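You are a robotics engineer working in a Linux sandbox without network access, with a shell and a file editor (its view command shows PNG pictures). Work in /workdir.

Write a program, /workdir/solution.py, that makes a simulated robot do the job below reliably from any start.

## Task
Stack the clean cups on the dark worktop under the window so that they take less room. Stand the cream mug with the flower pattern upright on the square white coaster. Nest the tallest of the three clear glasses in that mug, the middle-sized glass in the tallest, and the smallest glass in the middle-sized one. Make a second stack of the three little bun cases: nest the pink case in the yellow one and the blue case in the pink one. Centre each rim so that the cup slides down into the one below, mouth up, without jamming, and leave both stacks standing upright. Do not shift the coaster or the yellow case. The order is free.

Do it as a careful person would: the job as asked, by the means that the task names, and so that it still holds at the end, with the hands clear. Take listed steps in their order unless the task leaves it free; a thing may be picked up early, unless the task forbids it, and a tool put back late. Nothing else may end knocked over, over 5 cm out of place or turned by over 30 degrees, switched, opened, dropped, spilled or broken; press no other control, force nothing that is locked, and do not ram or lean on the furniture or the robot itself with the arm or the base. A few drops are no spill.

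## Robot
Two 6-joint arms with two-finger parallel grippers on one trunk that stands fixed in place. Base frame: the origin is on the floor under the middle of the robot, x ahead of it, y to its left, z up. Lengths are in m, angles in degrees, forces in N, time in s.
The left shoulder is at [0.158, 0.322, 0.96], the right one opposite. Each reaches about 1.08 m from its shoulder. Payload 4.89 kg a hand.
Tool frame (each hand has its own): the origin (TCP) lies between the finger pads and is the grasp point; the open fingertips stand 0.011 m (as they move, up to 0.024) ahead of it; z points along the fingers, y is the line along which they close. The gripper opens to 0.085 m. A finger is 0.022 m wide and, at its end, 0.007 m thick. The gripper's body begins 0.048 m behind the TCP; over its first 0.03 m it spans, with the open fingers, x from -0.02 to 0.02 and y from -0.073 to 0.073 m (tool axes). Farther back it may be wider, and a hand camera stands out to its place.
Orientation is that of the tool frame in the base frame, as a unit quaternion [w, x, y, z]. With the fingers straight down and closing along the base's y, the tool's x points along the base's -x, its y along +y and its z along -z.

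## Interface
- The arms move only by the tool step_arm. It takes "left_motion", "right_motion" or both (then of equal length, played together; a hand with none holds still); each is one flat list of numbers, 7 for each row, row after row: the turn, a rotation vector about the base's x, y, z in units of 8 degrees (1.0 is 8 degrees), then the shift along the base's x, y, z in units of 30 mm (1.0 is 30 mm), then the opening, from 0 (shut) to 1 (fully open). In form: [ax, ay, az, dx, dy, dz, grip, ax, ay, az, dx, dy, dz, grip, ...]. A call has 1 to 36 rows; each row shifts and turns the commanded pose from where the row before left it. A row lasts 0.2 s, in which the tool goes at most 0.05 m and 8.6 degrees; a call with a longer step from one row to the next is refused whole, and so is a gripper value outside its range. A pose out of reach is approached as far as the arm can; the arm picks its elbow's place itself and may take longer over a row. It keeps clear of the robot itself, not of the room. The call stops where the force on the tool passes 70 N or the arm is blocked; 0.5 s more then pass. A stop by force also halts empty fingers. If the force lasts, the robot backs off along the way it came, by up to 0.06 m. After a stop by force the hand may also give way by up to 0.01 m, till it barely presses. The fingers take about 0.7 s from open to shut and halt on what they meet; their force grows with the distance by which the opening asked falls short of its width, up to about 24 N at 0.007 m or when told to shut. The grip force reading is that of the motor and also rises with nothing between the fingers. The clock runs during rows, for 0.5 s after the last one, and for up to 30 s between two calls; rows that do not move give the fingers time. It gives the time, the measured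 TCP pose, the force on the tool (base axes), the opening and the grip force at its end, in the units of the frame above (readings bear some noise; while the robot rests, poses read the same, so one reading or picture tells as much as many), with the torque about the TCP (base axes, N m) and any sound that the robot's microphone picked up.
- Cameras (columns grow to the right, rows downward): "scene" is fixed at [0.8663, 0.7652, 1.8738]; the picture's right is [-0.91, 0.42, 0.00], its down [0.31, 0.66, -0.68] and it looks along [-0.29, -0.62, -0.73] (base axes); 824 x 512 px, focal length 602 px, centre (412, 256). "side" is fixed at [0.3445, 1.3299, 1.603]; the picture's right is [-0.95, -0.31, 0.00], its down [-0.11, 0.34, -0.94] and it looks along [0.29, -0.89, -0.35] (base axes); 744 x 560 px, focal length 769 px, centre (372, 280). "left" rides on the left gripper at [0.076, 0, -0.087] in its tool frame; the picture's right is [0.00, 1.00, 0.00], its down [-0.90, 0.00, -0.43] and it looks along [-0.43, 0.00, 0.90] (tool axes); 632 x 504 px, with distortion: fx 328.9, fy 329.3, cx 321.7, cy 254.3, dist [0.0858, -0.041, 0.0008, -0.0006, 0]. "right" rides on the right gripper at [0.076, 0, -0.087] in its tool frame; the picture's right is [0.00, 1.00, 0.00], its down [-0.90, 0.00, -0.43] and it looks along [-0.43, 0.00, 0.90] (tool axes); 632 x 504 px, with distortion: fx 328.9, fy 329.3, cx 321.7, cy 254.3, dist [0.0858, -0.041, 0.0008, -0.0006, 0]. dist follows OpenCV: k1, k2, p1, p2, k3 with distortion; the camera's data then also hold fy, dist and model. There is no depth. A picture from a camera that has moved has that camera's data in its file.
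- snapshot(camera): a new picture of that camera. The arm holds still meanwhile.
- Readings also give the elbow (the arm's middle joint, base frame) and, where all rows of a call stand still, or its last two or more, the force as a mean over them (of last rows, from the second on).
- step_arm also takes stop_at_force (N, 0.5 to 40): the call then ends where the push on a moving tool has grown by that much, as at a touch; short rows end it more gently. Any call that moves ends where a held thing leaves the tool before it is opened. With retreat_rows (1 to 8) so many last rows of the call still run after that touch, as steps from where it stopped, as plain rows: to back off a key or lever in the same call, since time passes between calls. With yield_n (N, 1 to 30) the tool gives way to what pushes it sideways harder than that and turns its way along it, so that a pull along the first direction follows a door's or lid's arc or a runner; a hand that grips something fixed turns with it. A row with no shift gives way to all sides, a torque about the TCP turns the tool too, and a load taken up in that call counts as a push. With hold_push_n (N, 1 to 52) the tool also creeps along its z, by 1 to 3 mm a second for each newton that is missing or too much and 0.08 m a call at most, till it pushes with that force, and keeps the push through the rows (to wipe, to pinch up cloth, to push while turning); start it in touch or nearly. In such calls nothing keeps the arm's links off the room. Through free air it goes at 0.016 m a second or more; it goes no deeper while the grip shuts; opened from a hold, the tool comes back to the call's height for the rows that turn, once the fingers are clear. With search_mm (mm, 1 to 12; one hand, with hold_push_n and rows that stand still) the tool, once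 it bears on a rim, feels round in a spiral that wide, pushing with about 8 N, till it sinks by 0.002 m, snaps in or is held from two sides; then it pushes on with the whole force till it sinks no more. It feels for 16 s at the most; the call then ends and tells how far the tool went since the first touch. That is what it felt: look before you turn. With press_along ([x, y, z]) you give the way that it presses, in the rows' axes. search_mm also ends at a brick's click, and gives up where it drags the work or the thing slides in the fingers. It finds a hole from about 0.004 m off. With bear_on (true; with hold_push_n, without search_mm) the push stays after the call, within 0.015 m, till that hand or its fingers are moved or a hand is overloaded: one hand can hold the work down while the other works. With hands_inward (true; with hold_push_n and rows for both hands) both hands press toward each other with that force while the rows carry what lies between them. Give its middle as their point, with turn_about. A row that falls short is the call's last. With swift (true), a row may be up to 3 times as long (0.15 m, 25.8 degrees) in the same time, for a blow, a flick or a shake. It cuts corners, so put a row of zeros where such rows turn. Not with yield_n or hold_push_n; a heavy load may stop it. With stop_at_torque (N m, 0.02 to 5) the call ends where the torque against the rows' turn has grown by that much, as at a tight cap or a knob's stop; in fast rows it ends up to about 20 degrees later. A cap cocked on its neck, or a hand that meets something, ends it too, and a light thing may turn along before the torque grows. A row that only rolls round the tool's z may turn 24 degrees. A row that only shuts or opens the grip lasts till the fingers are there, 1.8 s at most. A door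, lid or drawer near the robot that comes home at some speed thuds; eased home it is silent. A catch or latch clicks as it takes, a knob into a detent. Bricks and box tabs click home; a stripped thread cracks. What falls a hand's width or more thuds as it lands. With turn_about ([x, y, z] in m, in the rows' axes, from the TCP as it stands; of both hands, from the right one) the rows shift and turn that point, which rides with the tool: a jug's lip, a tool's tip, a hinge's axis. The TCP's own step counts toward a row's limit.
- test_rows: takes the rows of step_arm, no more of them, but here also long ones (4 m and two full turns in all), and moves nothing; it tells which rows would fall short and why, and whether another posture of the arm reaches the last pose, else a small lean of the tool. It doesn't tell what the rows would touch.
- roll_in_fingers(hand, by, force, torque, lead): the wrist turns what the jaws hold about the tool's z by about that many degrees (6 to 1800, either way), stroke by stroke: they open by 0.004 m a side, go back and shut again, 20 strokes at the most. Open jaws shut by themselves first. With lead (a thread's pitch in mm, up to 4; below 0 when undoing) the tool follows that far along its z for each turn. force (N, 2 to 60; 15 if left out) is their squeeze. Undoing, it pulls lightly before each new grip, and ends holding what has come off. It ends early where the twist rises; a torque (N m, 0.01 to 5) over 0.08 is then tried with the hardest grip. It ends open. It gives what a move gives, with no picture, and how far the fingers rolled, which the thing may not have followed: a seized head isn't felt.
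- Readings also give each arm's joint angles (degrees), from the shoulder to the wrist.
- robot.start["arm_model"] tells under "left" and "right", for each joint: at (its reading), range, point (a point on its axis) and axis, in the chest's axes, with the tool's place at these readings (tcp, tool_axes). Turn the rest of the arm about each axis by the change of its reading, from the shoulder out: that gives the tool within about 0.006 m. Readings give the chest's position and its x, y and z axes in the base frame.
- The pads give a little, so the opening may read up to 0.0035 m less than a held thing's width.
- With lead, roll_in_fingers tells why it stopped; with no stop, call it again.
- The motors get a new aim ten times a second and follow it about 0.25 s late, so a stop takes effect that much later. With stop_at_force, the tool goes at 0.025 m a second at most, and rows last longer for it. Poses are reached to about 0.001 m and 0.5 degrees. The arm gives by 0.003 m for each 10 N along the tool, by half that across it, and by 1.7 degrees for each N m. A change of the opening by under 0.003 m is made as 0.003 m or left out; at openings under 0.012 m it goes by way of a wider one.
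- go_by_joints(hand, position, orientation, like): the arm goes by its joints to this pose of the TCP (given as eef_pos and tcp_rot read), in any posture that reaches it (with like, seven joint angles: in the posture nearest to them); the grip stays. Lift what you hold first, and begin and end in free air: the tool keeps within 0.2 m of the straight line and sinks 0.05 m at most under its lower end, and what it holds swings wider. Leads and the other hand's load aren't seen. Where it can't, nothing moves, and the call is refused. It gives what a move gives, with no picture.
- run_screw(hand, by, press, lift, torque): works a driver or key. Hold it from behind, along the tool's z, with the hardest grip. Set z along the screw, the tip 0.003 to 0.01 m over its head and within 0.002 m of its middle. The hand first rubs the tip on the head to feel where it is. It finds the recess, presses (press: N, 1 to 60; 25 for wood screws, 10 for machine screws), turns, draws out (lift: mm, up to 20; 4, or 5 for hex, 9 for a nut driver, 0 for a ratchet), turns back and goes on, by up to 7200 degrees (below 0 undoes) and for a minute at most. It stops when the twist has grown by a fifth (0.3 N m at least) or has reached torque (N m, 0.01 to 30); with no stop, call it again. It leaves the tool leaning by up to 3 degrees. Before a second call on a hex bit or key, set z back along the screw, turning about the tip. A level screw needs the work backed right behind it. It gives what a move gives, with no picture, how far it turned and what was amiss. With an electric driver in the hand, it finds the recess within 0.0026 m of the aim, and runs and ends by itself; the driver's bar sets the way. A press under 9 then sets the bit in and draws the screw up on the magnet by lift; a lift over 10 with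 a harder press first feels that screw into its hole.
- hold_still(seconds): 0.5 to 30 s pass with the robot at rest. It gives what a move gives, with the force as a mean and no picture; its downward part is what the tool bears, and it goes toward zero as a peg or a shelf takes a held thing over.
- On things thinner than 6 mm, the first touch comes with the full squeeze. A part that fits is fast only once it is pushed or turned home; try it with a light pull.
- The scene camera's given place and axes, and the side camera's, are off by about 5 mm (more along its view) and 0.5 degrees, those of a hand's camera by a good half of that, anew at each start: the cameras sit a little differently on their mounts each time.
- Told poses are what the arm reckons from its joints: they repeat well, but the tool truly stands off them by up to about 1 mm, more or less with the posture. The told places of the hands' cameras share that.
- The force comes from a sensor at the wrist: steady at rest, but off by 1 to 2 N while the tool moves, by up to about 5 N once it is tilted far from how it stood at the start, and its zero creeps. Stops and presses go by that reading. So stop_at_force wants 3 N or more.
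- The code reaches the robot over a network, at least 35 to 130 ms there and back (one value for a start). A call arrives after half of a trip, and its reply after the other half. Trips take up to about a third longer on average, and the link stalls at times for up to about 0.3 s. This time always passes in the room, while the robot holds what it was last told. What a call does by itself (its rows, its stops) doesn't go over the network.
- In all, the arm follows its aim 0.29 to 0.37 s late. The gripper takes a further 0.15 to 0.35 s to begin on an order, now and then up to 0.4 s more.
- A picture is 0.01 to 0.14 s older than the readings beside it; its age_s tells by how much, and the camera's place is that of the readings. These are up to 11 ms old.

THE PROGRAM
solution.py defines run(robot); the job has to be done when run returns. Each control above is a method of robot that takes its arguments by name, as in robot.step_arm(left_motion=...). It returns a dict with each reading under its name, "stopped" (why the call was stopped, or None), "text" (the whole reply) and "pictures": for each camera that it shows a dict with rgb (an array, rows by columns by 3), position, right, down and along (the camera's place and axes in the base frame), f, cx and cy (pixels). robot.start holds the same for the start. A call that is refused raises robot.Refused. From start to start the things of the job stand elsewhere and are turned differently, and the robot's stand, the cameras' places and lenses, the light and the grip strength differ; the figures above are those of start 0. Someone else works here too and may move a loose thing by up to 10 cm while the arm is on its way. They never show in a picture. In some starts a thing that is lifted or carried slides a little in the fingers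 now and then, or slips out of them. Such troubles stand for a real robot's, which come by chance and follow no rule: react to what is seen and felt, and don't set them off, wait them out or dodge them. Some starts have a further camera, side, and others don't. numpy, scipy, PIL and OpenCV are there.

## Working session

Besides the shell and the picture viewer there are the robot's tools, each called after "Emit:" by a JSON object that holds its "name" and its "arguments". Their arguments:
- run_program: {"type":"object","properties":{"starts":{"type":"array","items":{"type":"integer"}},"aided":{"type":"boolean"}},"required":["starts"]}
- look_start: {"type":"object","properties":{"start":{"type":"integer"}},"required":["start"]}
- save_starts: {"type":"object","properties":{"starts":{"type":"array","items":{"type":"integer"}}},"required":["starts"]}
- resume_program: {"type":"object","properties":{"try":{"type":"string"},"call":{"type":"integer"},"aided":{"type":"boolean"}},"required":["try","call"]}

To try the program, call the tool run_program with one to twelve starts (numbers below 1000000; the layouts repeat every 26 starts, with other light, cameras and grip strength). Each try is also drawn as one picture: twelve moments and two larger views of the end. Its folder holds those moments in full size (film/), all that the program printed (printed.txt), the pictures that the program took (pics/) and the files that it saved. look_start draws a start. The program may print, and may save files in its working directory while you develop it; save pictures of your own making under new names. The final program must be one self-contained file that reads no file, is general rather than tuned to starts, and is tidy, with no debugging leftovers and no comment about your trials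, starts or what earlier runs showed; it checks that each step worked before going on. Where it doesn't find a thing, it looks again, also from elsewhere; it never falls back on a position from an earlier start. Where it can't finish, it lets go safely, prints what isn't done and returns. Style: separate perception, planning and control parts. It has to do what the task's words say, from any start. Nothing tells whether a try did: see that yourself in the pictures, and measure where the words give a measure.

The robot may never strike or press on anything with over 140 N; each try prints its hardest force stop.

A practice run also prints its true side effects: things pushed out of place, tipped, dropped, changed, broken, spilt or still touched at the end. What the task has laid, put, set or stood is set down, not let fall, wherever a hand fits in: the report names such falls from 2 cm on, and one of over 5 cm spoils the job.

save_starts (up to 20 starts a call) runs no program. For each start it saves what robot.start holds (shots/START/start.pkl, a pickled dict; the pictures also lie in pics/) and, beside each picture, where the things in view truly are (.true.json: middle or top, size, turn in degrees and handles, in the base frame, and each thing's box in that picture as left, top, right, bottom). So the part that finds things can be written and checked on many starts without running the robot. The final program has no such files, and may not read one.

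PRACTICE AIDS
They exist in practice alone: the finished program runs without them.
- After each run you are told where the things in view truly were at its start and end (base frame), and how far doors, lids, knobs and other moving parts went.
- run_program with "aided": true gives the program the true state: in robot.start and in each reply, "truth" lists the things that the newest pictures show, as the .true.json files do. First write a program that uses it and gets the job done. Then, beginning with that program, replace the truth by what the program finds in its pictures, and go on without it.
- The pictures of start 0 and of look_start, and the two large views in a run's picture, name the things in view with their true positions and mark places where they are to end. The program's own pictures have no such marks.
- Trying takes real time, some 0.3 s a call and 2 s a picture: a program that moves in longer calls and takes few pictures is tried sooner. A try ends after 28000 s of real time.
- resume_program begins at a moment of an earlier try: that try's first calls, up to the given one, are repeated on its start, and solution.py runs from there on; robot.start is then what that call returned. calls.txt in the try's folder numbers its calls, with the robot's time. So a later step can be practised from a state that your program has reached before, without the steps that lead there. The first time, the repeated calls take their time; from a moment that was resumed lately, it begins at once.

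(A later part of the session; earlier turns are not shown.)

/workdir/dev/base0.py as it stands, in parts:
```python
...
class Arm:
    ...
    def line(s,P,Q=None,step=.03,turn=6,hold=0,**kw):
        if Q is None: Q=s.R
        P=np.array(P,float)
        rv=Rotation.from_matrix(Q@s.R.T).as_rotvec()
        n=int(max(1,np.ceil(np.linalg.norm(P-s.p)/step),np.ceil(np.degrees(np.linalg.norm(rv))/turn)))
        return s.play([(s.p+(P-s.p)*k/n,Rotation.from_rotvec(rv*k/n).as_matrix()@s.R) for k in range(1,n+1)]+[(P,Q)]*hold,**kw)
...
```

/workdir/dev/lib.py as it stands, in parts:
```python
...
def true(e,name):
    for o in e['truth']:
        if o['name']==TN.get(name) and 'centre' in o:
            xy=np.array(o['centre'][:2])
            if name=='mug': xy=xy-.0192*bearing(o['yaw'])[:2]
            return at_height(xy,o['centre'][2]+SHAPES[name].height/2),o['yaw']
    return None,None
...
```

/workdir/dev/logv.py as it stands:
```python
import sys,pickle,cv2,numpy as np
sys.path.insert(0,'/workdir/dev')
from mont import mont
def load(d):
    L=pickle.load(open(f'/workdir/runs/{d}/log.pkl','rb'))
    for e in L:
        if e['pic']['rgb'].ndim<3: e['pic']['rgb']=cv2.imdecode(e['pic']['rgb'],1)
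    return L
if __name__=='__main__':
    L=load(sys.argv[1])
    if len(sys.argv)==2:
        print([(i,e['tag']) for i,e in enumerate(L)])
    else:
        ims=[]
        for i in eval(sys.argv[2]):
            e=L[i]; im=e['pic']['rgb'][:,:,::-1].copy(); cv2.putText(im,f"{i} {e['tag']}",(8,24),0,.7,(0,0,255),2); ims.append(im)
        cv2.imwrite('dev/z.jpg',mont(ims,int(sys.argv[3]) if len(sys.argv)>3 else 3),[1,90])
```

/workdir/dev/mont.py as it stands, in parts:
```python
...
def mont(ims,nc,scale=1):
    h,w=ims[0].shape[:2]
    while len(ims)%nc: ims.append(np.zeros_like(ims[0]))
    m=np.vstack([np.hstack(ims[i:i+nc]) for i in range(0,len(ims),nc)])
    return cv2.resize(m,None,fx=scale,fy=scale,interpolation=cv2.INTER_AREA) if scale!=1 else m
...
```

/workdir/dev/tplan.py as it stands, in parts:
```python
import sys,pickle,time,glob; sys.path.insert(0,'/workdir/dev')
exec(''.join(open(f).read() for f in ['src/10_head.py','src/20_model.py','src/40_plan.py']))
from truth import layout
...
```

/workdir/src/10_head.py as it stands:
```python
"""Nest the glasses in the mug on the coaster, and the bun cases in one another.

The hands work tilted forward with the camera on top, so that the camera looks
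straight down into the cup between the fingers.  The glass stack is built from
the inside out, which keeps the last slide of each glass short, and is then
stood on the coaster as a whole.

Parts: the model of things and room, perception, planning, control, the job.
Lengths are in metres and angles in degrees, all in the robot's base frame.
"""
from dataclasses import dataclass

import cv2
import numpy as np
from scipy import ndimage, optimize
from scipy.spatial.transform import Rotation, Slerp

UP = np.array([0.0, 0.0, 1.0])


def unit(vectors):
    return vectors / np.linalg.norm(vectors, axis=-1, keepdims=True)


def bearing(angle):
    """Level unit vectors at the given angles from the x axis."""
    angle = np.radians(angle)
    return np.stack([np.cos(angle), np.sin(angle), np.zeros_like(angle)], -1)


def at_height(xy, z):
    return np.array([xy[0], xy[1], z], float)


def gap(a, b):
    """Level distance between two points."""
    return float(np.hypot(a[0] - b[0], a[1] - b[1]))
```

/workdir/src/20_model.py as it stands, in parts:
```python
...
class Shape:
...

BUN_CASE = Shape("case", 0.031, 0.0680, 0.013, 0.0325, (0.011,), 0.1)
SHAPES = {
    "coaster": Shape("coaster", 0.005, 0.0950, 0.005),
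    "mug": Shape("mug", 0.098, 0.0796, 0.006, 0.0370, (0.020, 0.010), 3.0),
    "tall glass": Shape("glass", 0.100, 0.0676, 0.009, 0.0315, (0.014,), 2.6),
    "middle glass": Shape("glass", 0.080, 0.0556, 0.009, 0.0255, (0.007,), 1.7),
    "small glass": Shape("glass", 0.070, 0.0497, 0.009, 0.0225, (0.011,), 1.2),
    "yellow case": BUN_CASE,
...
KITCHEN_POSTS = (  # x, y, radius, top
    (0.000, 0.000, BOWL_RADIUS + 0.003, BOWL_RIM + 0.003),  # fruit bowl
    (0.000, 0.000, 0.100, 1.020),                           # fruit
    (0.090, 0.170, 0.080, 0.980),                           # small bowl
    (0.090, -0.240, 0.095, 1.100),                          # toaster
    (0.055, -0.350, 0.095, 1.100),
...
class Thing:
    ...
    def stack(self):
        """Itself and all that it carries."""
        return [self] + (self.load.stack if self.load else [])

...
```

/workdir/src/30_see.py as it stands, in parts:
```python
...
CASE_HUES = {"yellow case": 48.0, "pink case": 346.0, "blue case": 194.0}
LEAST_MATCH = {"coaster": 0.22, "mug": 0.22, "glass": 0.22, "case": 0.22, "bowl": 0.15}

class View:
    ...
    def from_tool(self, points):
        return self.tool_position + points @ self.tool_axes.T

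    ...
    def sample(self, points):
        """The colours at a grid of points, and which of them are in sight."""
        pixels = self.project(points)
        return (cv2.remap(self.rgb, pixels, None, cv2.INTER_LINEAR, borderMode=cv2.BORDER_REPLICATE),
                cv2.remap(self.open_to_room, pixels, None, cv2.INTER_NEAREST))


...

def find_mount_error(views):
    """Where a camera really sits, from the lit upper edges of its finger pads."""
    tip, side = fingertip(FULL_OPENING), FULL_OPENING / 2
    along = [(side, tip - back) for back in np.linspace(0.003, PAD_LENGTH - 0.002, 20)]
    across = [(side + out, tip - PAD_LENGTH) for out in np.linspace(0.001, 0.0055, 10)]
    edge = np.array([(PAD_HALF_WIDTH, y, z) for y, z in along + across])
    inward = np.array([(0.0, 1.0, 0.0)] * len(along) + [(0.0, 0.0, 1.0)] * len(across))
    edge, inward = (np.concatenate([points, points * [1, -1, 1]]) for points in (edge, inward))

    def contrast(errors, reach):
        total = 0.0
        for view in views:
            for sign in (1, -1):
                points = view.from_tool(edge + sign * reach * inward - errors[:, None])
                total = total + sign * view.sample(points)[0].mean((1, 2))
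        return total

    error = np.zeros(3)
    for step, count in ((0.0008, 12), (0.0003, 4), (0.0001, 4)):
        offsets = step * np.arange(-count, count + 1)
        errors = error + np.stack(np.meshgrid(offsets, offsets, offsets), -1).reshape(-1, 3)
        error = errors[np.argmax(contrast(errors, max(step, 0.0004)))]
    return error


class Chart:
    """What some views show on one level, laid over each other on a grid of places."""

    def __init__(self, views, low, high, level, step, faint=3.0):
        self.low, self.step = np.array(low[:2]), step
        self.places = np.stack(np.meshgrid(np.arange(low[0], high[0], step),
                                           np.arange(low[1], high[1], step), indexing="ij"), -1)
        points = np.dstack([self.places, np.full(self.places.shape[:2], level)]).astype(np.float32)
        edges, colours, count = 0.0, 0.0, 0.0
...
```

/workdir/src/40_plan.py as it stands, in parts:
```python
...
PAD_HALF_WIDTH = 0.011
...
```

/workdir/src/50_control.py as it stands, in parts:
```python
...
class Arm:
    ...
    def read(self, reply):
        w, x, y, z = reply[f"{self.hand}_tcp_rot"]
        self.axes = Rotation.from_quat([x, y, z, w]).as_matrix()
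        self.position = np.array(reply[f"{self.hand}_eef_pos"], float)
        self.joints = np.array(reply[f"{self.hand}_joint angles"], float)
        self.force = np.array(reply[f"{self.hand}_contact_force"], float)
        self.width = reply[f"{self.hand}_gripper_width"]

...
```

View /workdir/dev/z.png

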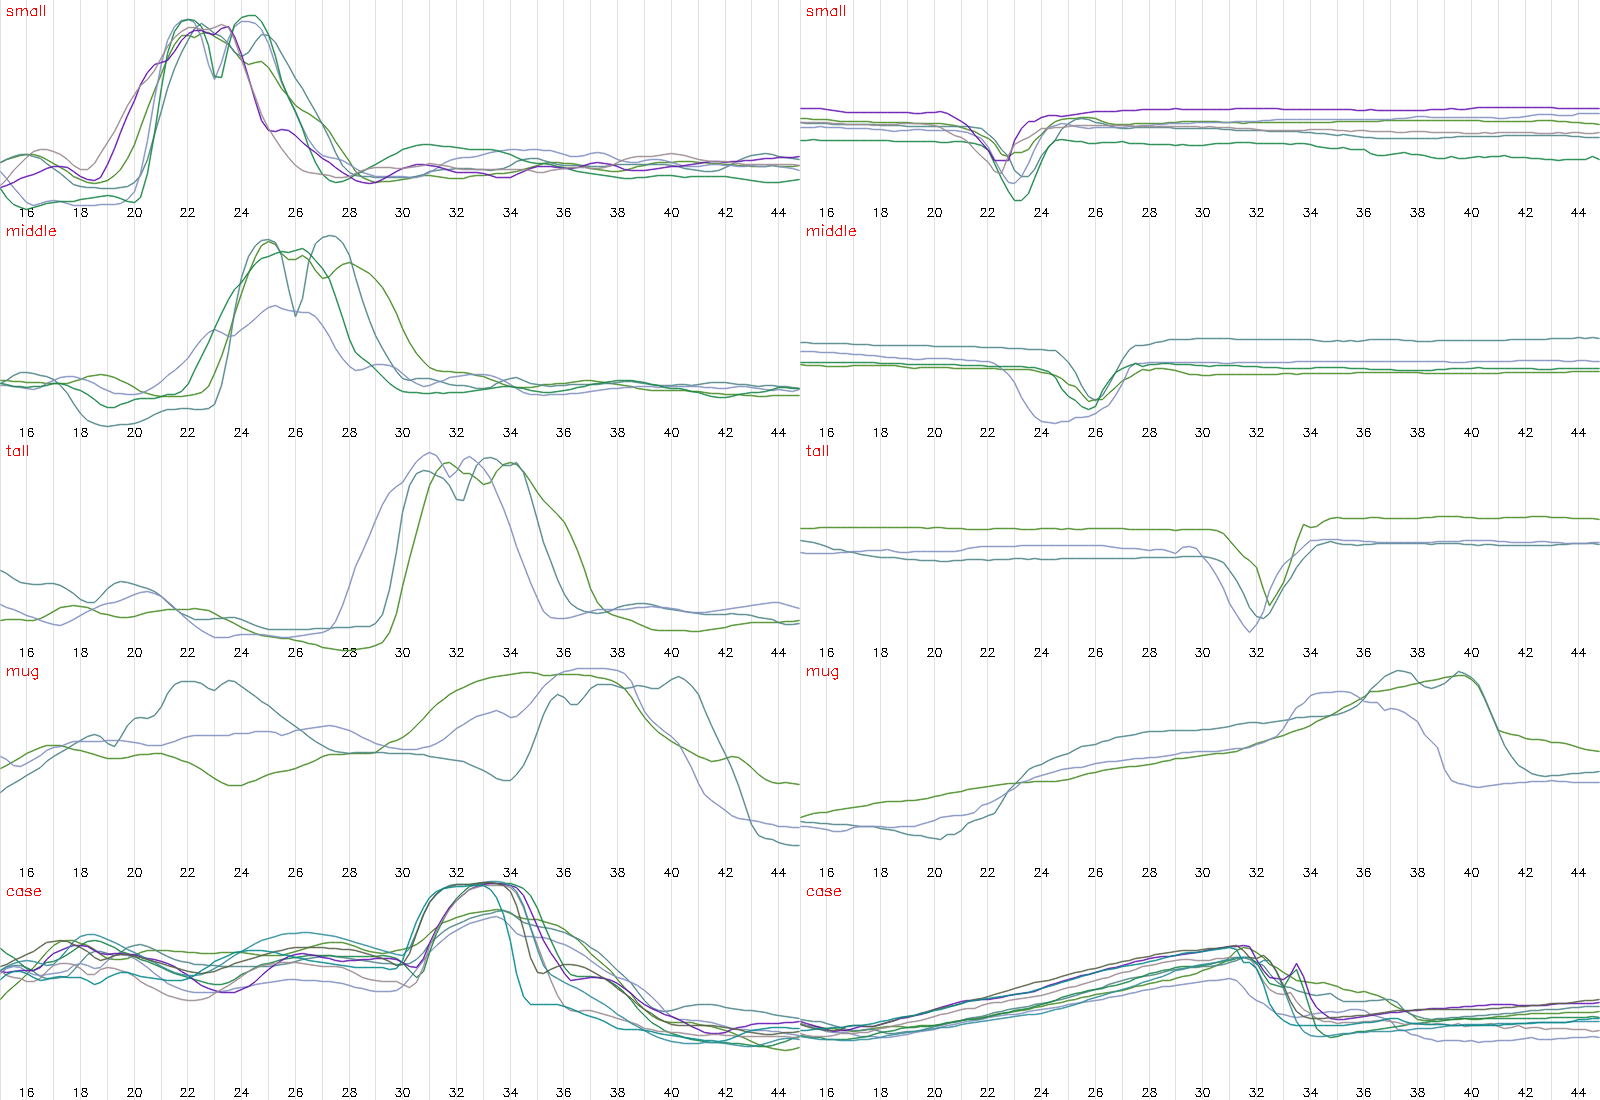

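```bash
cd /workdir; python - <<'E'
s=open('src/30_see.py').read()
i=s.index('class Chart:')
s=s[:i]+'''def tint(rgb, name):
    """How strongly each colour leans to a bun case's hue, from -1 to 1."""
    axis = np.cos(np.radians(CASE_HUES[name] - np.array([0.0, 120.0, 240.0]))).astype(np.float32)
    return rgb @ axis / (rgb.max(-1) + 25.0)


class Chart:
    """What some views show on one level, laid over each other on a grid of places.

    Its relief is near 1 on the light side of an edge or on a light line and
    near -1 on the dark side; for a bun case its colour counts as light.
    """

    def __init__(self, views, name, low, high, level, step):
        self.low, self.step = np.array(low[:2]), step
        self.places = np.stack(np.meshgrid(np.arange(low[0], high[0], step),
                                           np.arange(low[1], high[1], step), indexing="ij"), -1)
        points = np.dstack([self.places, np.full(self.places.shape[:2], level)]).astype(np.float32)
        relief, shade, count = 0.0, 0.0, 1e-6
        for view in views:
            rgb, seen = view.sample(points)
            tone = tint(rgb, name) if name in CASE_HUES else np.log(rgb.mean(-1) + 25.0)
            contrast = cv2.GaussianBlur(tone, (0, 0), 1.0) - cv2.GaussianBlur(tone, (0, 0), 2.6)
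            relief = relief + seen * contrast / np.hypot(contrast, FAINT)
            shade = shade + seen * tone
            count = count + seen.astype(np.float32)
        self.relief = relief / (count + (0.3 if len(views) > 1 else 0.0))
        self.tone = shade / count

    @classmethod
    def around(cls, views, name, centre, radius, step):
        return cls(views, name, centre - radius, centre + radius, centre[2], step)

    def match(self, outline):
        """For each place, how well the relief fits an outline (x, y, weight) centred there."""
        size = int(np.abs(outline[:, :2]).max() / self.step) + 2
        cells = outline[:, :2] / self.step + size
        corner = np.floor(cells).astype(int)
        kernel = np.zeros((2 * size + 1, 2 * size + 1), np.float32)
        for offset in np.ndindex(2, 2):
            share = np.prod(1 - np.abs(cells - corner - offset), -1)
            np.add.at(kernel, tuple((corner + offset).T), share * outline[:, 2])
        return cv2.filter2D(self.relief, -1, kernel / np.abs(kernel).sum(), borderType=cv2.BORDER_CONSTANT)

    def peak(self, scores):
        """The best place, between the cells, and its score."""
        cell = np.array(np.unravel_index(np.argmax(scores), scores.shape))
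        best, shift = scores[tuple(cell)], np.zeros(2)
        if np.all((cell > 0) & (cell < np.array(scores.shape) - 1)):
            for axis, step in enumerate(np.eye(2, dtype=int)):
                before, after = scores[tuple(cell - step)], scores[tuple(cell + step)]
                shift[axis] = (after - before) / (2 * (2 * best - before - after) + 1e-9)
        return self.low + (cell + shift) * self.step, float(best)


def circle(radius, weight):
    spokes = bearing(np.arange(0.0, 360.0, 1.0))
    return radius * spokes + weight * UP


def square(width, yaw, weight):
    normals = np.repeat(yaw + np.arange(0.0, 360.0, 90.0), 90)
    along = np.tile(np.linspace(-0.5, 0.5, 90), 4)[:, None]
    return width * (bearing(normals) / 2 + along * bearing(normals + 90)) + weight * UP


def outline(shape, step, yaw=0.0):
    """The light and dark lines by which a thing is known from above."""
    side = 1.5 * step
    if shape.kind == "coaster":
        return np.vstack([square(shape.width - 2 * side, yaw, 1), square(shape.width + 2 * side, yaw, -1)])
    if shape.kind == "glass":
        lines = ((shape.rim, -1.0), (shape.rim - 2.2 * side, 0.4), (shape.rim + 2.2 * side, 0.4))
    else:
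        lines = ((shape.rim - side, 1.0), (shape.rim + side, -1.0))
    return np.vstack([circle(*line) for line in lines])


'''
s=s.replace('LEAST_MATCH =','FAINT = 0.02\nLEAST_MATCH =')
open('src/30_see.py','w').write(s)
s=open('src/20_model.py').read()
s=s.replace('0.013, 0.0325,','0.013, 0.0330,').replace('0.006, 0.0370','0.006, 0.0395').replace('0.0315, (','0.0318, (').replace('0.0255, (','0.0256, (').replace('0.0225, (','0.0226, (')
open('src/20_model.py','w').write(s)
E
cat > dev/cal.py <<'E'
exec(open('dev/lib.py').read())
# rim observations -> true camera error per run and hand
OBS={}
for d in ['004_start1','004_start21','004_start16']:
    L=load(d); O={'left':[],'right':[]}
    for i,e in enumerate(L):
        k=e['tag'].split(':')[0]
        if k in('held','over','down','recover') or (d=='004_start16' and i==8): continue
        v=view(e)
        for n in ['small glass','middle glass','tall glass','mug','yellow case','blue case']:
            if 'case' in n: p=at_height(e['belief'][n][0],.941)
            else:
                p,_=true(e,n)
                if p is None or abs(p[2]-.91-SHAPES[n].height)>.002: continue
                if n=='small glass' and gap(p,e['belief']['middle glass'][0])<.01: continue
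            _,seen=v.sample((p+circle(SHAPES[n].rim,0))[None])
            if seen.mean()<.85: continue
            dist=np.linalg.norm(p-v.position); step=.0005 if dist<.2 else .0008
            c=Chart.around([v],n,p,.055,step); best=(-1,)
            for sc in np.arange(.93,1.071,.01):
                o=outline(SHAPES[n],step)*[sc,sc,1]; xy,s=c.peak(c.match(o)*(np.linalg.norm(c.places-p[:2],axis=-1)<.012))
                if s>best[0]: best=(s,xy,sc)
            if best[0]>.35: O[e['hand']].append((e,n,p,best[1],best[2],best[0],dist))
    for h in O: OBS[d,h]=O[h]
pickle.dump(OBS,open('/tmp/obs.pkl','wb'))
for key,O in OBS.items():
    def res(x,show=False):
        r=[]
        for e,n,p,xy,sc,s,dist in O:
            C=np.array(e['pic']['position']); ray=at_height(xy,p[2])-C
            ray=e['axes']@Rotation.from_rotvec(x[3:6]*.005).apply(e['axes'].T@ray); C2=C+e['axes']@x[:3]*.001
            t=(p[2]-C2[2])/ray[2]; q=C2+t*ray
            r+=list((q-p)[:2]*1000/(.4+2*dist))
            if show: print('    ',e['tag'],n,np.round((q-p)[:2]*1000,1),'rad',round(sc*t*SHAPES[n].rim*1000,2),round(s,2),round(dist,2))
        return np.r_[r,x[:3]/3,x[3:6]]
    f=optimize.least_squares(res,np.zeros(6),loss='soft_l1'); print(key,len(O),np.round(f.x,2),'rms',np.round(np.sqrt(np.mean(res(f.x)**2)),2),'sd',np.round(np.sqrt(np.diag(np.linalg.inv(f.jac.T@f.jac))),2))
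    if key[0]=='004_start21': res(f.x,True)
    OBS[key]=f.x
pickle.dump(OBS,open('/tmp/cam.pkl','wb'))
E
python dev/cal.py
```

```text
('004_start1', 'left') 20 [-3.16  1.14  4.28  1.05 -0.19  0.03] rms 0.84 sd [0.94 0.54 0.64 0.39 0.54 0.46]
('004_start1', 'right') 23 [-4.21  0.56  2.9   0.38 -0.24 -0.56] rms 0.81 sd [0.86 0.62 0.62 0.4  0.51 0.5 ]
('004_start21', 'left') 33 [ 0.28  2.52  4.09  0.85  0.29 -0.11] rms 0.69 sd [0.73 0.43 0.46 0.31 0.47 0.37]
     roll small glass [-0.1 -0.9] rad 23.45 0.6 0.43
     roll middle glass [ 0.6 -2.5] rad 26.84 0.44 0.47
     roll tall glass [ 0.2 -0. ] rad 32.47 0.96 0.35
     roll mug [0.2 0.3] rad 40.46 0.69 0.36
     survey0 small glass [-1.5 -0.3] rad 23.66 0.6 0.42
     survey0 middle glass [-0.6  0.7] rad 26.27 0.53 0.45
     survey0 tall glass [-0.8 -0.3] rad 32.1 0.87 0.34
     survey0 mug [-0.9  0.2] rad 40.2 0.87 0.34
     survey1 small glass [0.3 0.6] rad 22.99 0.61 0.37
     survey2 small glass [-0.8 -0.2] rad 23.26 0.68 0.32
     survey2 middle glass [-0.8 -0. ] rad 26.58 0.68 0.32
     survey2 yellow case [-0.  -1.1] rad 33.61 0.61 0.53
     survey2 blue case [-0.2 -1.8] rad 33.67 0.4 0.42
     target:middle glass middle glass [0.5 0.5] rad 25.73 0.68 0.18
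     target:middle glass blue case [ 0.7 -0.9] rad 33.61 0.48 0.28
     hover:small glass small glass [0.2 0.5] rad 22.69 0.66 0.17
     hover:small glass middle glass [0.  0.7] rad 25.92 0.65 0.18
     hover:small glass blue case [ 0.1 -0.5] rad 33.24 0.52 0.3
     at:small glass small glass [0.6 0.6] rad 22.56 0.69 0.13
     at:small glass middle glass [-0.   1.1] rad 26.0 0.57 0.15
     at:small glass blue case [-0.3  0.1] rad 33.13 0.58 0.28
     after:small glass middle glass [ 0.5 -0.5] rad 23.71 0.65 0.18
     after:small glass blue case [ 0.8 -1.1] rad 33.62 0.46 0.28
     target:tall glass tall glass [-0.7 -0.1] rad 31.96 0.81 0.18
     hover:middle glass middle glass [ 0.4 -0.2] rad 23.69 0.67 0.18
     hover:middle glass blue case [ 0.1 -0.9] rad 33.6 0.49 0.27
     at:middle glass middle glass [ 0.2 -0.1] rad 24.07 0.63 0.13
     at:middle glass blue case [ 0.3 -0.3] rad 33.18 0.55 0.24
     after:middle glass tall glass [-0.6 -0.3] rad 31.96 0.81 0.18
     target:mug mug [-0.1 -0. ] rad 40.08 0.8 0.18
     hover:tall glass tall glass [-0.2 -0.6] rad 31.92 0.72 0.17
     at:tall glass tall glass [ 1.3 -0.2] rad 31.09 0.66 0.12
     after:tall glass mug [-0.2 -0. ] rad 40.08 0.8 0.18
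('004_start21', 'right') 17 [-0.23  0.43 -0.29 -0.54  0.18  0.37] rms 0.46 sd [1.08 0.82 0.61 0.42 0.59 0.39]
     roll small glass [-0.9  0.1] rad 23.36 0.93 0.43
     roll middle glass [-1.1  0.2] rad 26.44 0.97 0.39
     roll yellow case [-0.1 -0.5] rad 33.97 0.63 0.42
     roll blue case [-0.7  0. ] rad 32.71 0.49 0.45
     survey0 small glass [-0.2 -0.4] rad 23.5 0.83 0.42
     survey0 middle glass [ 0.3 -0.3] rad 26.12 0.94 0.37
     survey0 yellow case [-0.6  1.3] rad 35.36 0.67 0.42
     survey0 blue case [-1.5 -0.5] rad 34.35 0.68 0.42
     survey1 small glass [-0.2  0.5] rad 23.49 0.68 0.37
     survey1 blue case [-0.4 -0.1] rad 34.66 0.7 0.34
     survey2 small glass [-0.   0.4] rad 23.06 0.86 0.32
     survey2 middle glass [-0.3  0.6] rad 26.39 0.71 0.32
     survey2 tall glass [ 0.2 -0.7] rad 32.11 0.53 0.44
     survey2 mug [0.2 0.2] rad 40.3 0.92 0.33
     survey2 blue case [ 0.2 -1.1] rad 33.7 0.47 0.42
     target:yellow case yellow case [-0.1 -0.3] rad 34.0 0.86 0.18
     after:pink case yellow case [-0.2 -0.3] rad 34.0 0.86 0.18
('004_start16', 'left') 36 [ 3.53  0.88 -5.38 -1.46 -0.7  -0.7 ] rms 0.69 sd [0.62 0.44 0.45 0.3  0.37 0.38]
('004_start16', 'right') 15 [ 3.37  0.66 -4.45  0.19 -1.38  0.11] rms 1.17 sd [1.39 0.85 0.84 0.46 0.79 0.49]
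```

```bash
cd /workdir; cat > dev/q.py <<'E'
exec(open('dev/lib.py').read())
CAM=pickle.load(open('/tmp/cam.pkl','rb'))
ys=np.arange(.038,.054,.0001); zs=np.arange(-.034,.016,.0001)
for (d,h),x in CAM.items():
    L=load(d); E=[e for e in L if e['hand']==h and e['tag'].startswith('survey')]
    out=[]
    for sg in (1,-1):
        acc=0
        for e in E:
            v=view(e,x[:3]*.001); v.axes=e['axes']@Rotation.from_rotvec(x[3:6]*.005).as_matrix()@e['axes'].T@v.axes
            Y,Z=np.meshgrid(ys,zs); acc=acc+v.sample(v.from_tool(np.stack([0*Y+.011,sg*Y,Z],-1)))[0].mean(-1)
        py=np.gradient(acc[120:380].mean(0)); yi,yo=ys[py.argmax()],ys[py.argmin()]
        pz=np.gradient(acc[:,(ys>yi+.001)&(ys<yo-.001)].mean(1)); out+=[yi,yo,zs[pz.argmax()],zs[pz.argmin()]]
    print(d,h,np.round(np.array(out)*1000,1),E[0]['width'])
E
python dev/q.py
```

```text
004_start1 left [ 44.2  49.5 -25.8   8.4  43.2  48.4 -25.8   8.3] 0.0851
004_start1 right [ 44.3  49.5 -24.4   9.8  44.4  49.6 -24.3   9.8] 0.0851
004_start21 left [ 44.2  49.4 -25.8   8.9  44.   49.2 -25.5   8.9] 0.0852
004_start21 right [ 44.3  49.5 -24.4  10.   45.   50.1 -24.3  10. ] 0.0852
004_start16 left [ 45.2  50.4 -25.6   8.8  44.6  49.8 -25.6   9.1] 0.0853
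004_start16 right [ 44.7  50.  -23.7  11.3  45.5  50.8 -23.7  11.2] 0.0853
```

```bash
cd /workdir; python - <<'E'
s=open('src/30_see.py').read()
i=s.index('def find_mount_error'); j=s.index('    def contrast(errors')
s=s[:i]+'''def find_mount_error(views):
    """Where a camera really sits, from the lit upper faces of its open fingers."""
    (inner, outer), (rear, tip) = PAD_FACE
    rims = [((y, z), (way, 0)) for z in np.linspace(rear, tip, 18)[1:-1] for y, way in ((inner, 1), (outer, -1))]
    rims += [((y, rear), (0, 1)) for y in np.linspace(inner, outer, 12)[1:-1]]
    edge = np.array([(PAD_HALF_WIDTH, sign * y, z) for (y, z), _ in rims for sign in (-1, 1)])
    inward = np.array([(0.0, sign * y, z) for _, (y, z) in rims for sign in (-1, 1)])

'''+s[j:]
s=s.replace('FAINT = 0.02\n','FAINT = 0.02\nPAD_FACE = ((0.0444, 0.0496), (-0.0250, 0.0095))  # its y and z span in tool axes\n')
open('src/30_see.py','w').write(s)
E
cat > dev/q.py <<'E'
exec(open('dev/lib.py').read())
CAM=pickle.load(open('/tmp/cam.pkl','rb'))
for (d,h),x in CAM.items():
    L=load(d); E=[e for e in L if e['hand']==h and e['tag'].startswith('survey')]
    t=time.time(); err=find_mount_error([view(e) for e in E]); t=time.time()-t
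    eff=x[:3]+np.cross(x[3:]*.005,[-65,0,80])
    errs=[find_mount_error([view(e)]) for e in E]
    print(d,h,np.round(err*1000,2),'truth',np.round(eff,2),'spread',np.round(np.ptp(errs,axis=0)*1000,1),round(t,2))
E
python dev/q.py
```

```text
004_start1 left [-2.3  0.2  4.1] truth [-3.24  0.71  4.21] spread [0.2 0.2 0.3] 0.94
004_start1 right [-4.2  0.7  2.1] truth [-4.31  0.59  2.82] spread [0.2 0.1 0.2] 0.86
004_start21 left [0.8 2.2 4.4] truth [0.39 2.21 4.18] spread [0.2 0.5 0.4] 0.8
004_start21 right [-0.4  0.9 -0.5] truth [-0.16  0.52 -0.24] spread [0.2 0.5 0.6] 1.13
004_start16 left [ 2.6  1.6 -4.3] truth [ 3.25  1.7  -5.61] spread [0.6 0.3 0.4] 0.78
004_start16 right [ 1.8  0.9 -5.1] truth [ 2.82  0.54 -4.9 ] spread [0.4 0.4 0.6] 0.72
```

```bash
cd /workdir; cat > dev/q.py <<'E'
exec(open('dev/lib.py').read())
BOWL=Shape('bowl',.065,.23,rim=.115)
for d,edge in [('004_start1',.635),('004_start21',.685),('004_start16',.735)]:
    L=load(d); V=[]
    for h in('left','right'):
        E=[e for e in L if e['hand']==h and e['tag'].startswith('survey')]
        err=find_mount_error([view(e) for e in E]); V+=[view(e,err) for e in E]
    bel=L[7]['belief']; print(d); t=time.time()
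    for n in list(SHAPES)+['bowl']:
        sh=SHAPES.get(n,BOWL); step=.002 if n=='bowl' else .00125
        c=Chart(V,n,*SURVEY_AREA,.91+sh.height,step)
        S=np.max([c.match(outline(sh,step,y)) for y in (np.arange(0,90,3) if n=='coaster' else [0])],0)
        xy,s=c.peak(S); xy2,s2=c.peak(S*(np.linalg.norm(c.places-xy,axis=-1)>.03))
        tr=bel[n][0] if n in bel else np.array([edge+.43,-.13])
        print('  ',n,np.round((xy-tr)*1000,1),round(s,2),'2nd',xy2,round(s2,2),[k for k in bel if gap(bel[k][0],xy2)<.04])
        if n=='bowl' and d=='004_start1': cv2.imwrite('dev/z.png',np.hstack([c.relief*127+128,(c.tone-3)*100]).clip(0,255))
    print(time.time()-t)
E
python dev/q.py
```

```text
004_start1
   coaster [ 1.4 -0.6] 0.59 2nd [1.2813 0.3813] 0.34 []
   mug [ 1.4 -0.4] 0.52 2nd [ 1.0492 -0.3105] 0.25 []
   tall glass [ 0.6 -0.9] 0.65 2nd [ 0.7006 -0.2713] 0.4 ['yellow case']
   middle glass [ 0.1 -0.4] 0.5 2nd [ 1.1037 -0.2574] 0.19 []
   small glass [ 0.2 -0.3] 0.52 2nd [0.5928 0.2921] 0.25 []
   yellow case [-0.6 -2.6] 0.45 2nd [ 0.926  -0.3148] 0.34 ['pink case']
   pink case [ 1.2 -2.1] 0.39 2nd [ 0.6915 -0.2846] 0.38 ['yellow case']
   blue case [-0.9 -1.9] 0.43 2nd [ 1.1625 -0.2995] 0.21 []
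   bowl [-4.7  3.1] 0.45 2nd [ 1.0587 -0.1613] 0.13 []
4.091040372848511
004_start21
   coaster [-0.4  0.1] 0.49 2nd [0.7825 0.4645] 0.32 []
   mug [-0.6 -0.5] 0.65 2nd [0.8119 0.3283] 0.24 ['tall glass']
   tall glass [-0.8 -1.1] 0.58 2nd [ 0.7969 -0.3509] 0.38 ['yellow case']
   middle glass [-0.6  0. ] 0.57 2nd [ 1.1445 -0.2559] 0.2 []
   small glass [-0.7 -0.2] 0.57 2nd [0.6047 0.2896] 0.26 []
   yellow case [-0.5 -1.7] 0.44 2nd [ 0.9653 -0.3261] 0.41 ['pink case']
   pink case [ 1.3 -0.3] 0.47 2nd [ 0.8087 -0.3817] 0.37 ['yellow case']
   blue case [-0.4 -1.7] 0.39 2nd [ 1.1334 -0.3197] 0.19 []
   bowl [-8.3  4.6] 0.31 2nd [ 1.1901 -0.4141] 0.13 []
3.739102602005005
004_start16
   coaster [2.1 1. ] 0.7 2nd [0.8349 0.4179] 0.36 []
   mug [1.7 1.2] 0.72 2nd [ 1.1286 -0.3497] 0.25 []
   tall glass [1.8 0.6] 0.74 2nd [ 0.9825 -0.3585] 0.32 []
   middle glass [1.  0.1] 0.51 2nd [ 1.1639 -0.1565] 0.22 []
   small glass [0.8 0.2] 0.54 2nd [ 0.6239 -0.3647] 0.24 []
   yellow case [205.  -85.2] 0.42 2nd [ 0.8107 -0.3153] 0.36 ['yellow case']
   pink case [ 3.  -1.4] 0.49 2nd [ 0.8113 -0.3154] 0.3 ['yellow case']
   blue case [2.3 0.5] 0.51 2nd [ 1.2604 -0.347 ] 0.19 []
   bowl [ -8.2 -45.5] 0.29 2nd [0.9399 0.4947] 0.13 []
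4.109985113143921[ WARN:0@6.286] global loadsave.cpp:1063 imwrite_ Unsupported depth image for selected encoder is fallbacked to CV_8U.
```

```bash
cd /workdir; cat > dev/q.py <<'E'
exec(open('dev/lib.py').read())
ims=[]
for d,edge in [('004_start1',.635),('004_start21',.685),('004_start16',.735)]:
    L=load(d); V=[]
    for h in('left','right'):
        E=[e for e in L if e['hand']==h and (e['tag'].startswith('survey') or e['tag']=='roll')]
        err=find_mount_error([view(e) for e in E if e['tag']!='roll']); V+=[view(e,err) for e in E]
    xs=np.arange(edge+.70,edge-.05,-.0015); ys=np.arange(.5,-.66,-.0015); X,Y=np.meshgrid(xs,ys,indexing='ij')
    for z,vs in((.975,[V[6],V[7],V[2],V[5],V[1]]),(.91,[V[4],V[0]])):
        im=np.zeros(X.shape+(3,),np.uint8)
        for v in vs[::-1]:
            rgb,seen=v.sample(np.stack([X,Y,0*X+z],-1)); im[seen>0]=rgb[seen>0][:,::-1]
        for x,y,r,top in KITCHEN_POSTS: cv2.circle(im,(int((.5-(y-.13))/.0015),int((.70-.43-x)/.0015)),int(r/.0015),(0,255,0))
        cv2.line(im,(0,int(.7/.0015)),(999,int(.7/.0015)),(0,255,0))
        ims.append(im)
cv2.imwrite('dev/z.jpg',mont(ims,2),[1,90])
E
python dev/q.py
```

```text
(no output)
```

View /workdir/dev/z.jpg

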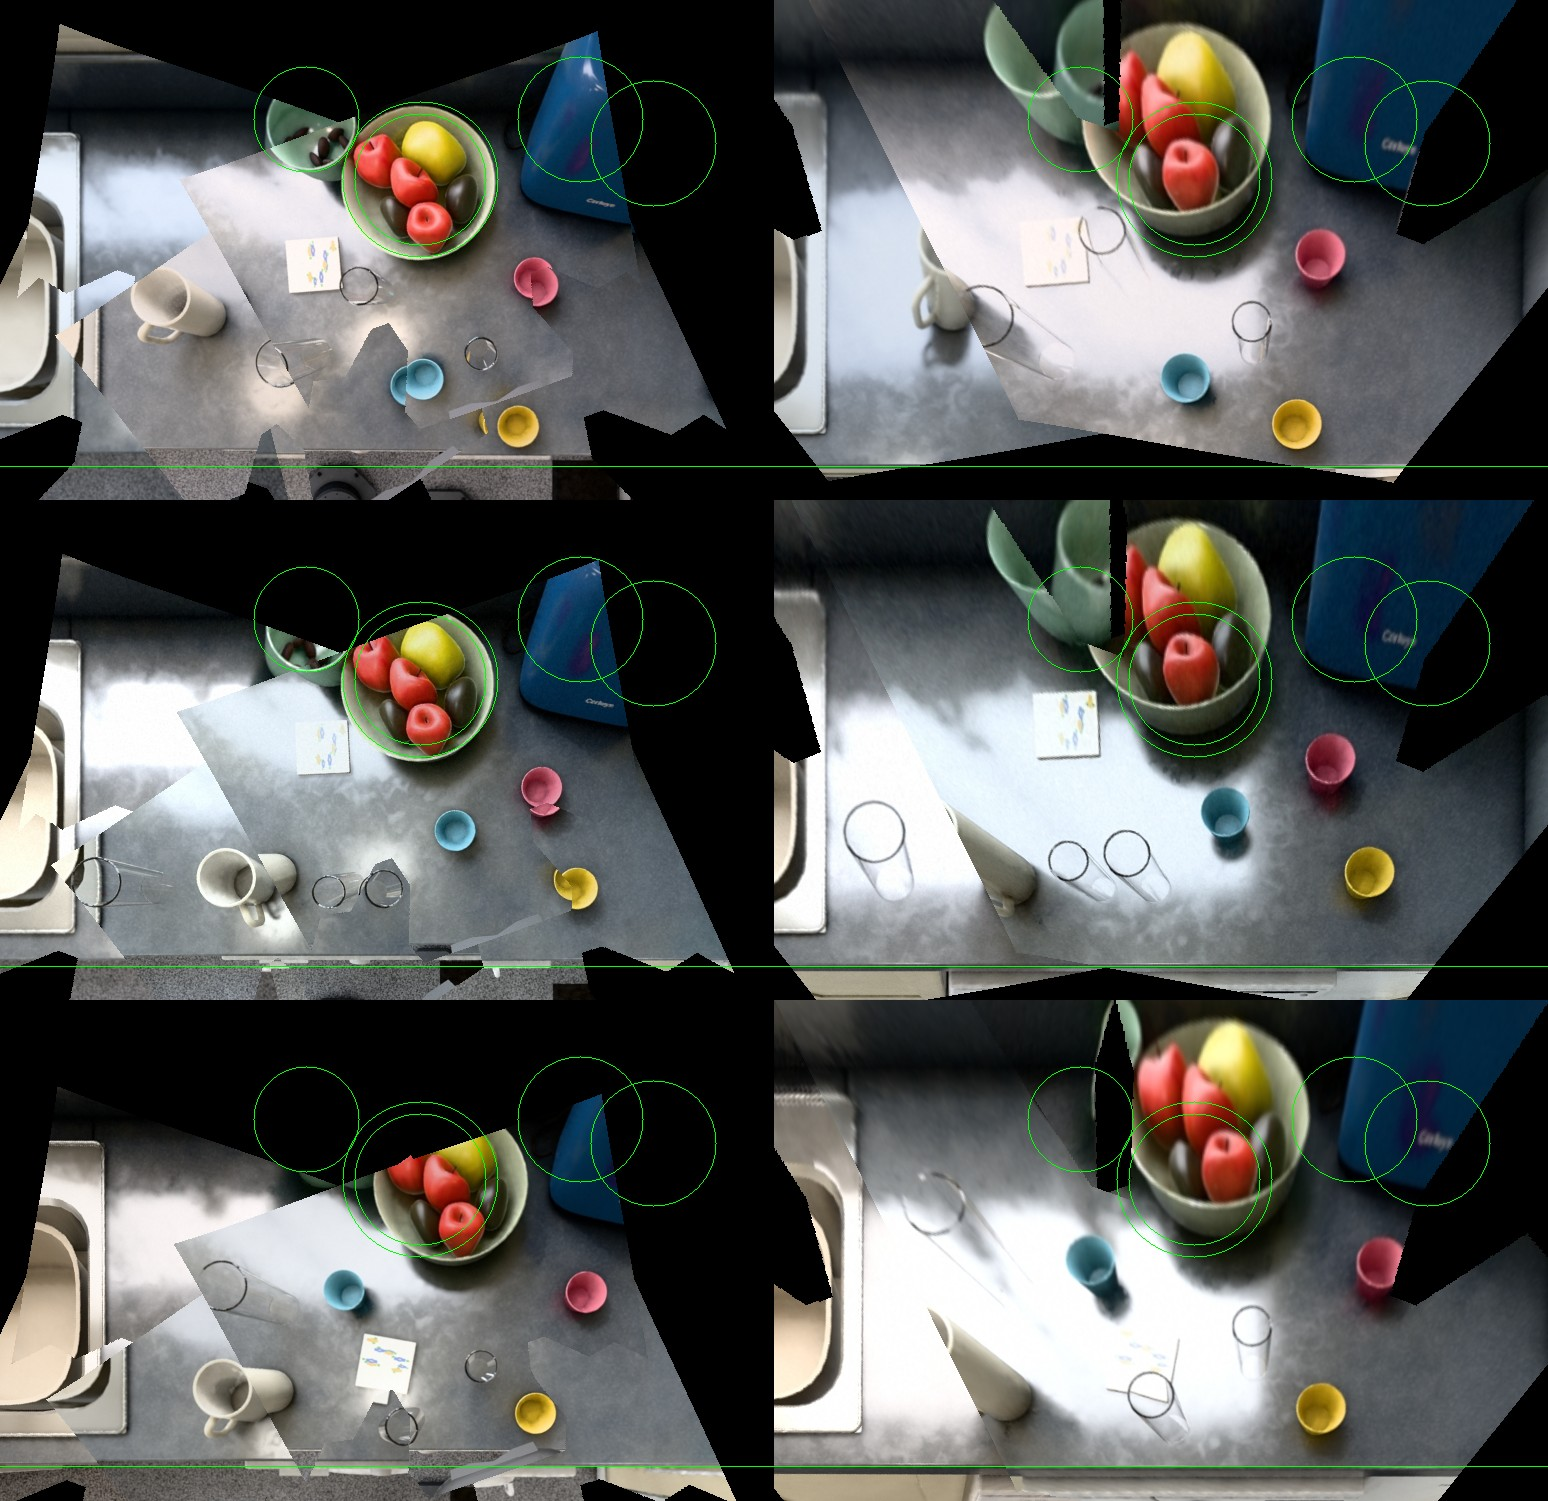

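```bash
cd /workdir; cat > dev/q.py <<'E'
import json,glob
for s in range(26):
    T=[]
    for f in glob.glob(f'/workdir/shots/{s}/pics/*.true.json'): T+=json.load(open(f))['things']
    D={o['name']:o.get('centre',o.get('top')) for o in T if 'wash' in o['name'] or 'micro' in o['name']}
    print(s,D.get('microwave time dial'),D.get('washing machine program dial'),D.get('washing machine start button'))
E
python dev/q.py; cat dev/tplan.py
```

```text
0 None None None
1 None None None
2 None None None
3 [0.796, -0.473, 1.437] None None
4 None None None
5 [0.796, -0.473, 1.437] None None
6 None None None
7 None None None
8 None None None
9 [0.746, -0.473, 1.437] None None
10 None None None
11 None None None
12 None None None
13 None None None
14 None None None
15 None None None
16 None None None
17 None None None
18 None None None
19 None None None
20 None None None
21 None None None
22 None None None
23 None None None
24 None None None
25 None None None
import sys,pickle,time,glob; sys.path.insert(0,'/workdir/dev')
exec(''.join(open(f).read() for f in ['src/10_head.py','src/20_model.py','src/40_plan.py']))
from truth import layout
np.set_printoptions(precision=3,suppress=True,linewidth=200)
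d=pickle.load(open('shots/0/start.pkl','rb'))
arms=[Kinematics(d,h) for h in ('left','right')]
for a in arms:
    q=np.array(d[a.hand+'_joint angles']); p,R,_=a.forward(q); print(p,d[a.hand+'_eef_pos'],a.inverse(p,R))
    q=q+[5,10,0,-20,40,-20,100]; p,R,_=a.forward(q); print(q,a.inverse(p,R))
NM={'mug':'mug','coaster':'coaster','tall':'tall glass','mid':'middle glass','small':'small glass','yellow':'yellow case','pink':'pink case','blue':'blue case'}
def mkworld(s):
    L=layout(s); w=World()
    for k,n in NM.items(): w[n].xy=L[k]
    w['mug'].yaw=L['mugyaw']
    xs=[L[k][0] for k in NM]
    e={0:.685,1:.635,2:.635,3:.685,4:.735,5:.685,6:.735,7:.685,8:.685,9:.635,10:.635,11:.735,12:.735,13:.685,14:.635,15:.685,16:.735,17:.685,18:.685,19:.635,20:.735,21:.685,22:.685,23:.635,24:.635,25:.685}[s]
    w.bowl=np.array([e+.43,-.13]); return w
STEPS=[('small glass','middle glass'),('middle glass','tall glass'),('tall glass','mug'),('pink case','yellow case'),('blue case','pink case'),('mug','coaster')]
if __name__=='__main__':
  for s in range(26):
    w=mkworld(s); P=Planner(w,arms); out=[]; t=time.time()
    for a,b in STEPS:
        pl=P.transfer(w[a],w[b])
        if pl:
            path=P.carry(pl,w[a].mouth,pl.pick_heading)
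            out.append(f"{pl.arm.hand[0].upper()}{pl.grip.tilt} {pl.pick_heading-pl.arm.heading_to(w[a].xy):+3.0f} {pl.place_heading-pl.arm.heading_to(w[b].xy):+3.0f} c{pl.cost:4.1f} h{100*(path[-1][0][2]-w[a].mouth[2]):2.0f}")
            w[a].yaw+=pl.place_heading-pl.pick_heading
        else: out.append('      NONE           ')
        w[a].put(w[b].xy,w[b])
    print(f'{s:2d}',' | '.join(out),f'{time.time()-t:.1f}')
```

```bash
cd /workdir; ls runs/005_start1 runs/005_start1/pics | head -20; du -sh runs/*; df -h . | tail -1; cat runs/005_start1/pics/$(ls runs/005_start1/pics | grep json | grep -v true | sed -n 6p) | head -c 700; head -5 runs/005_start1/calls.txt | cut -c1-200
```

```text
runs/005_start1:
calls.txt
film
film.png
log.pkl
pics
printed.txt
solution.py

runs/005_start1/pics:
000_left.json
000_left.png
000_right.json
000_right.png
000_scene.json
000_scene.png
000_side.json
000_side.png
003_right.json
003_right.png
79M	runs/003_start0
37M	runs/004_start1
38M	runs/004_start16
43M	runs/004_start21
43M	runs/005_start1
52M	runs/005_start21
42M	runs/005_start3
/dev/vda        252G  1.9G   80G   3% /
{"position": [0.9127, -0.3145, 1.1123], "right": [0.19, -0.9818, -0.0001], "down": [-0.9252, -0.179, -0.3346], "along": [0.3285, 0.0636, -0.9424], "f": 328.9, "cx": 321.7, "cy": 254.3, "fy": 329.3, "dist": [0.0858, -0.041, 0.0008, -0.0006, 0], "model": "radial", "age_s": 0.124}1 6.5 s step_arm
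2 6.6 s snapshot
3 6.7 s snapshot
4 8.4 s step_arm
5 10.2 s step_arm
```

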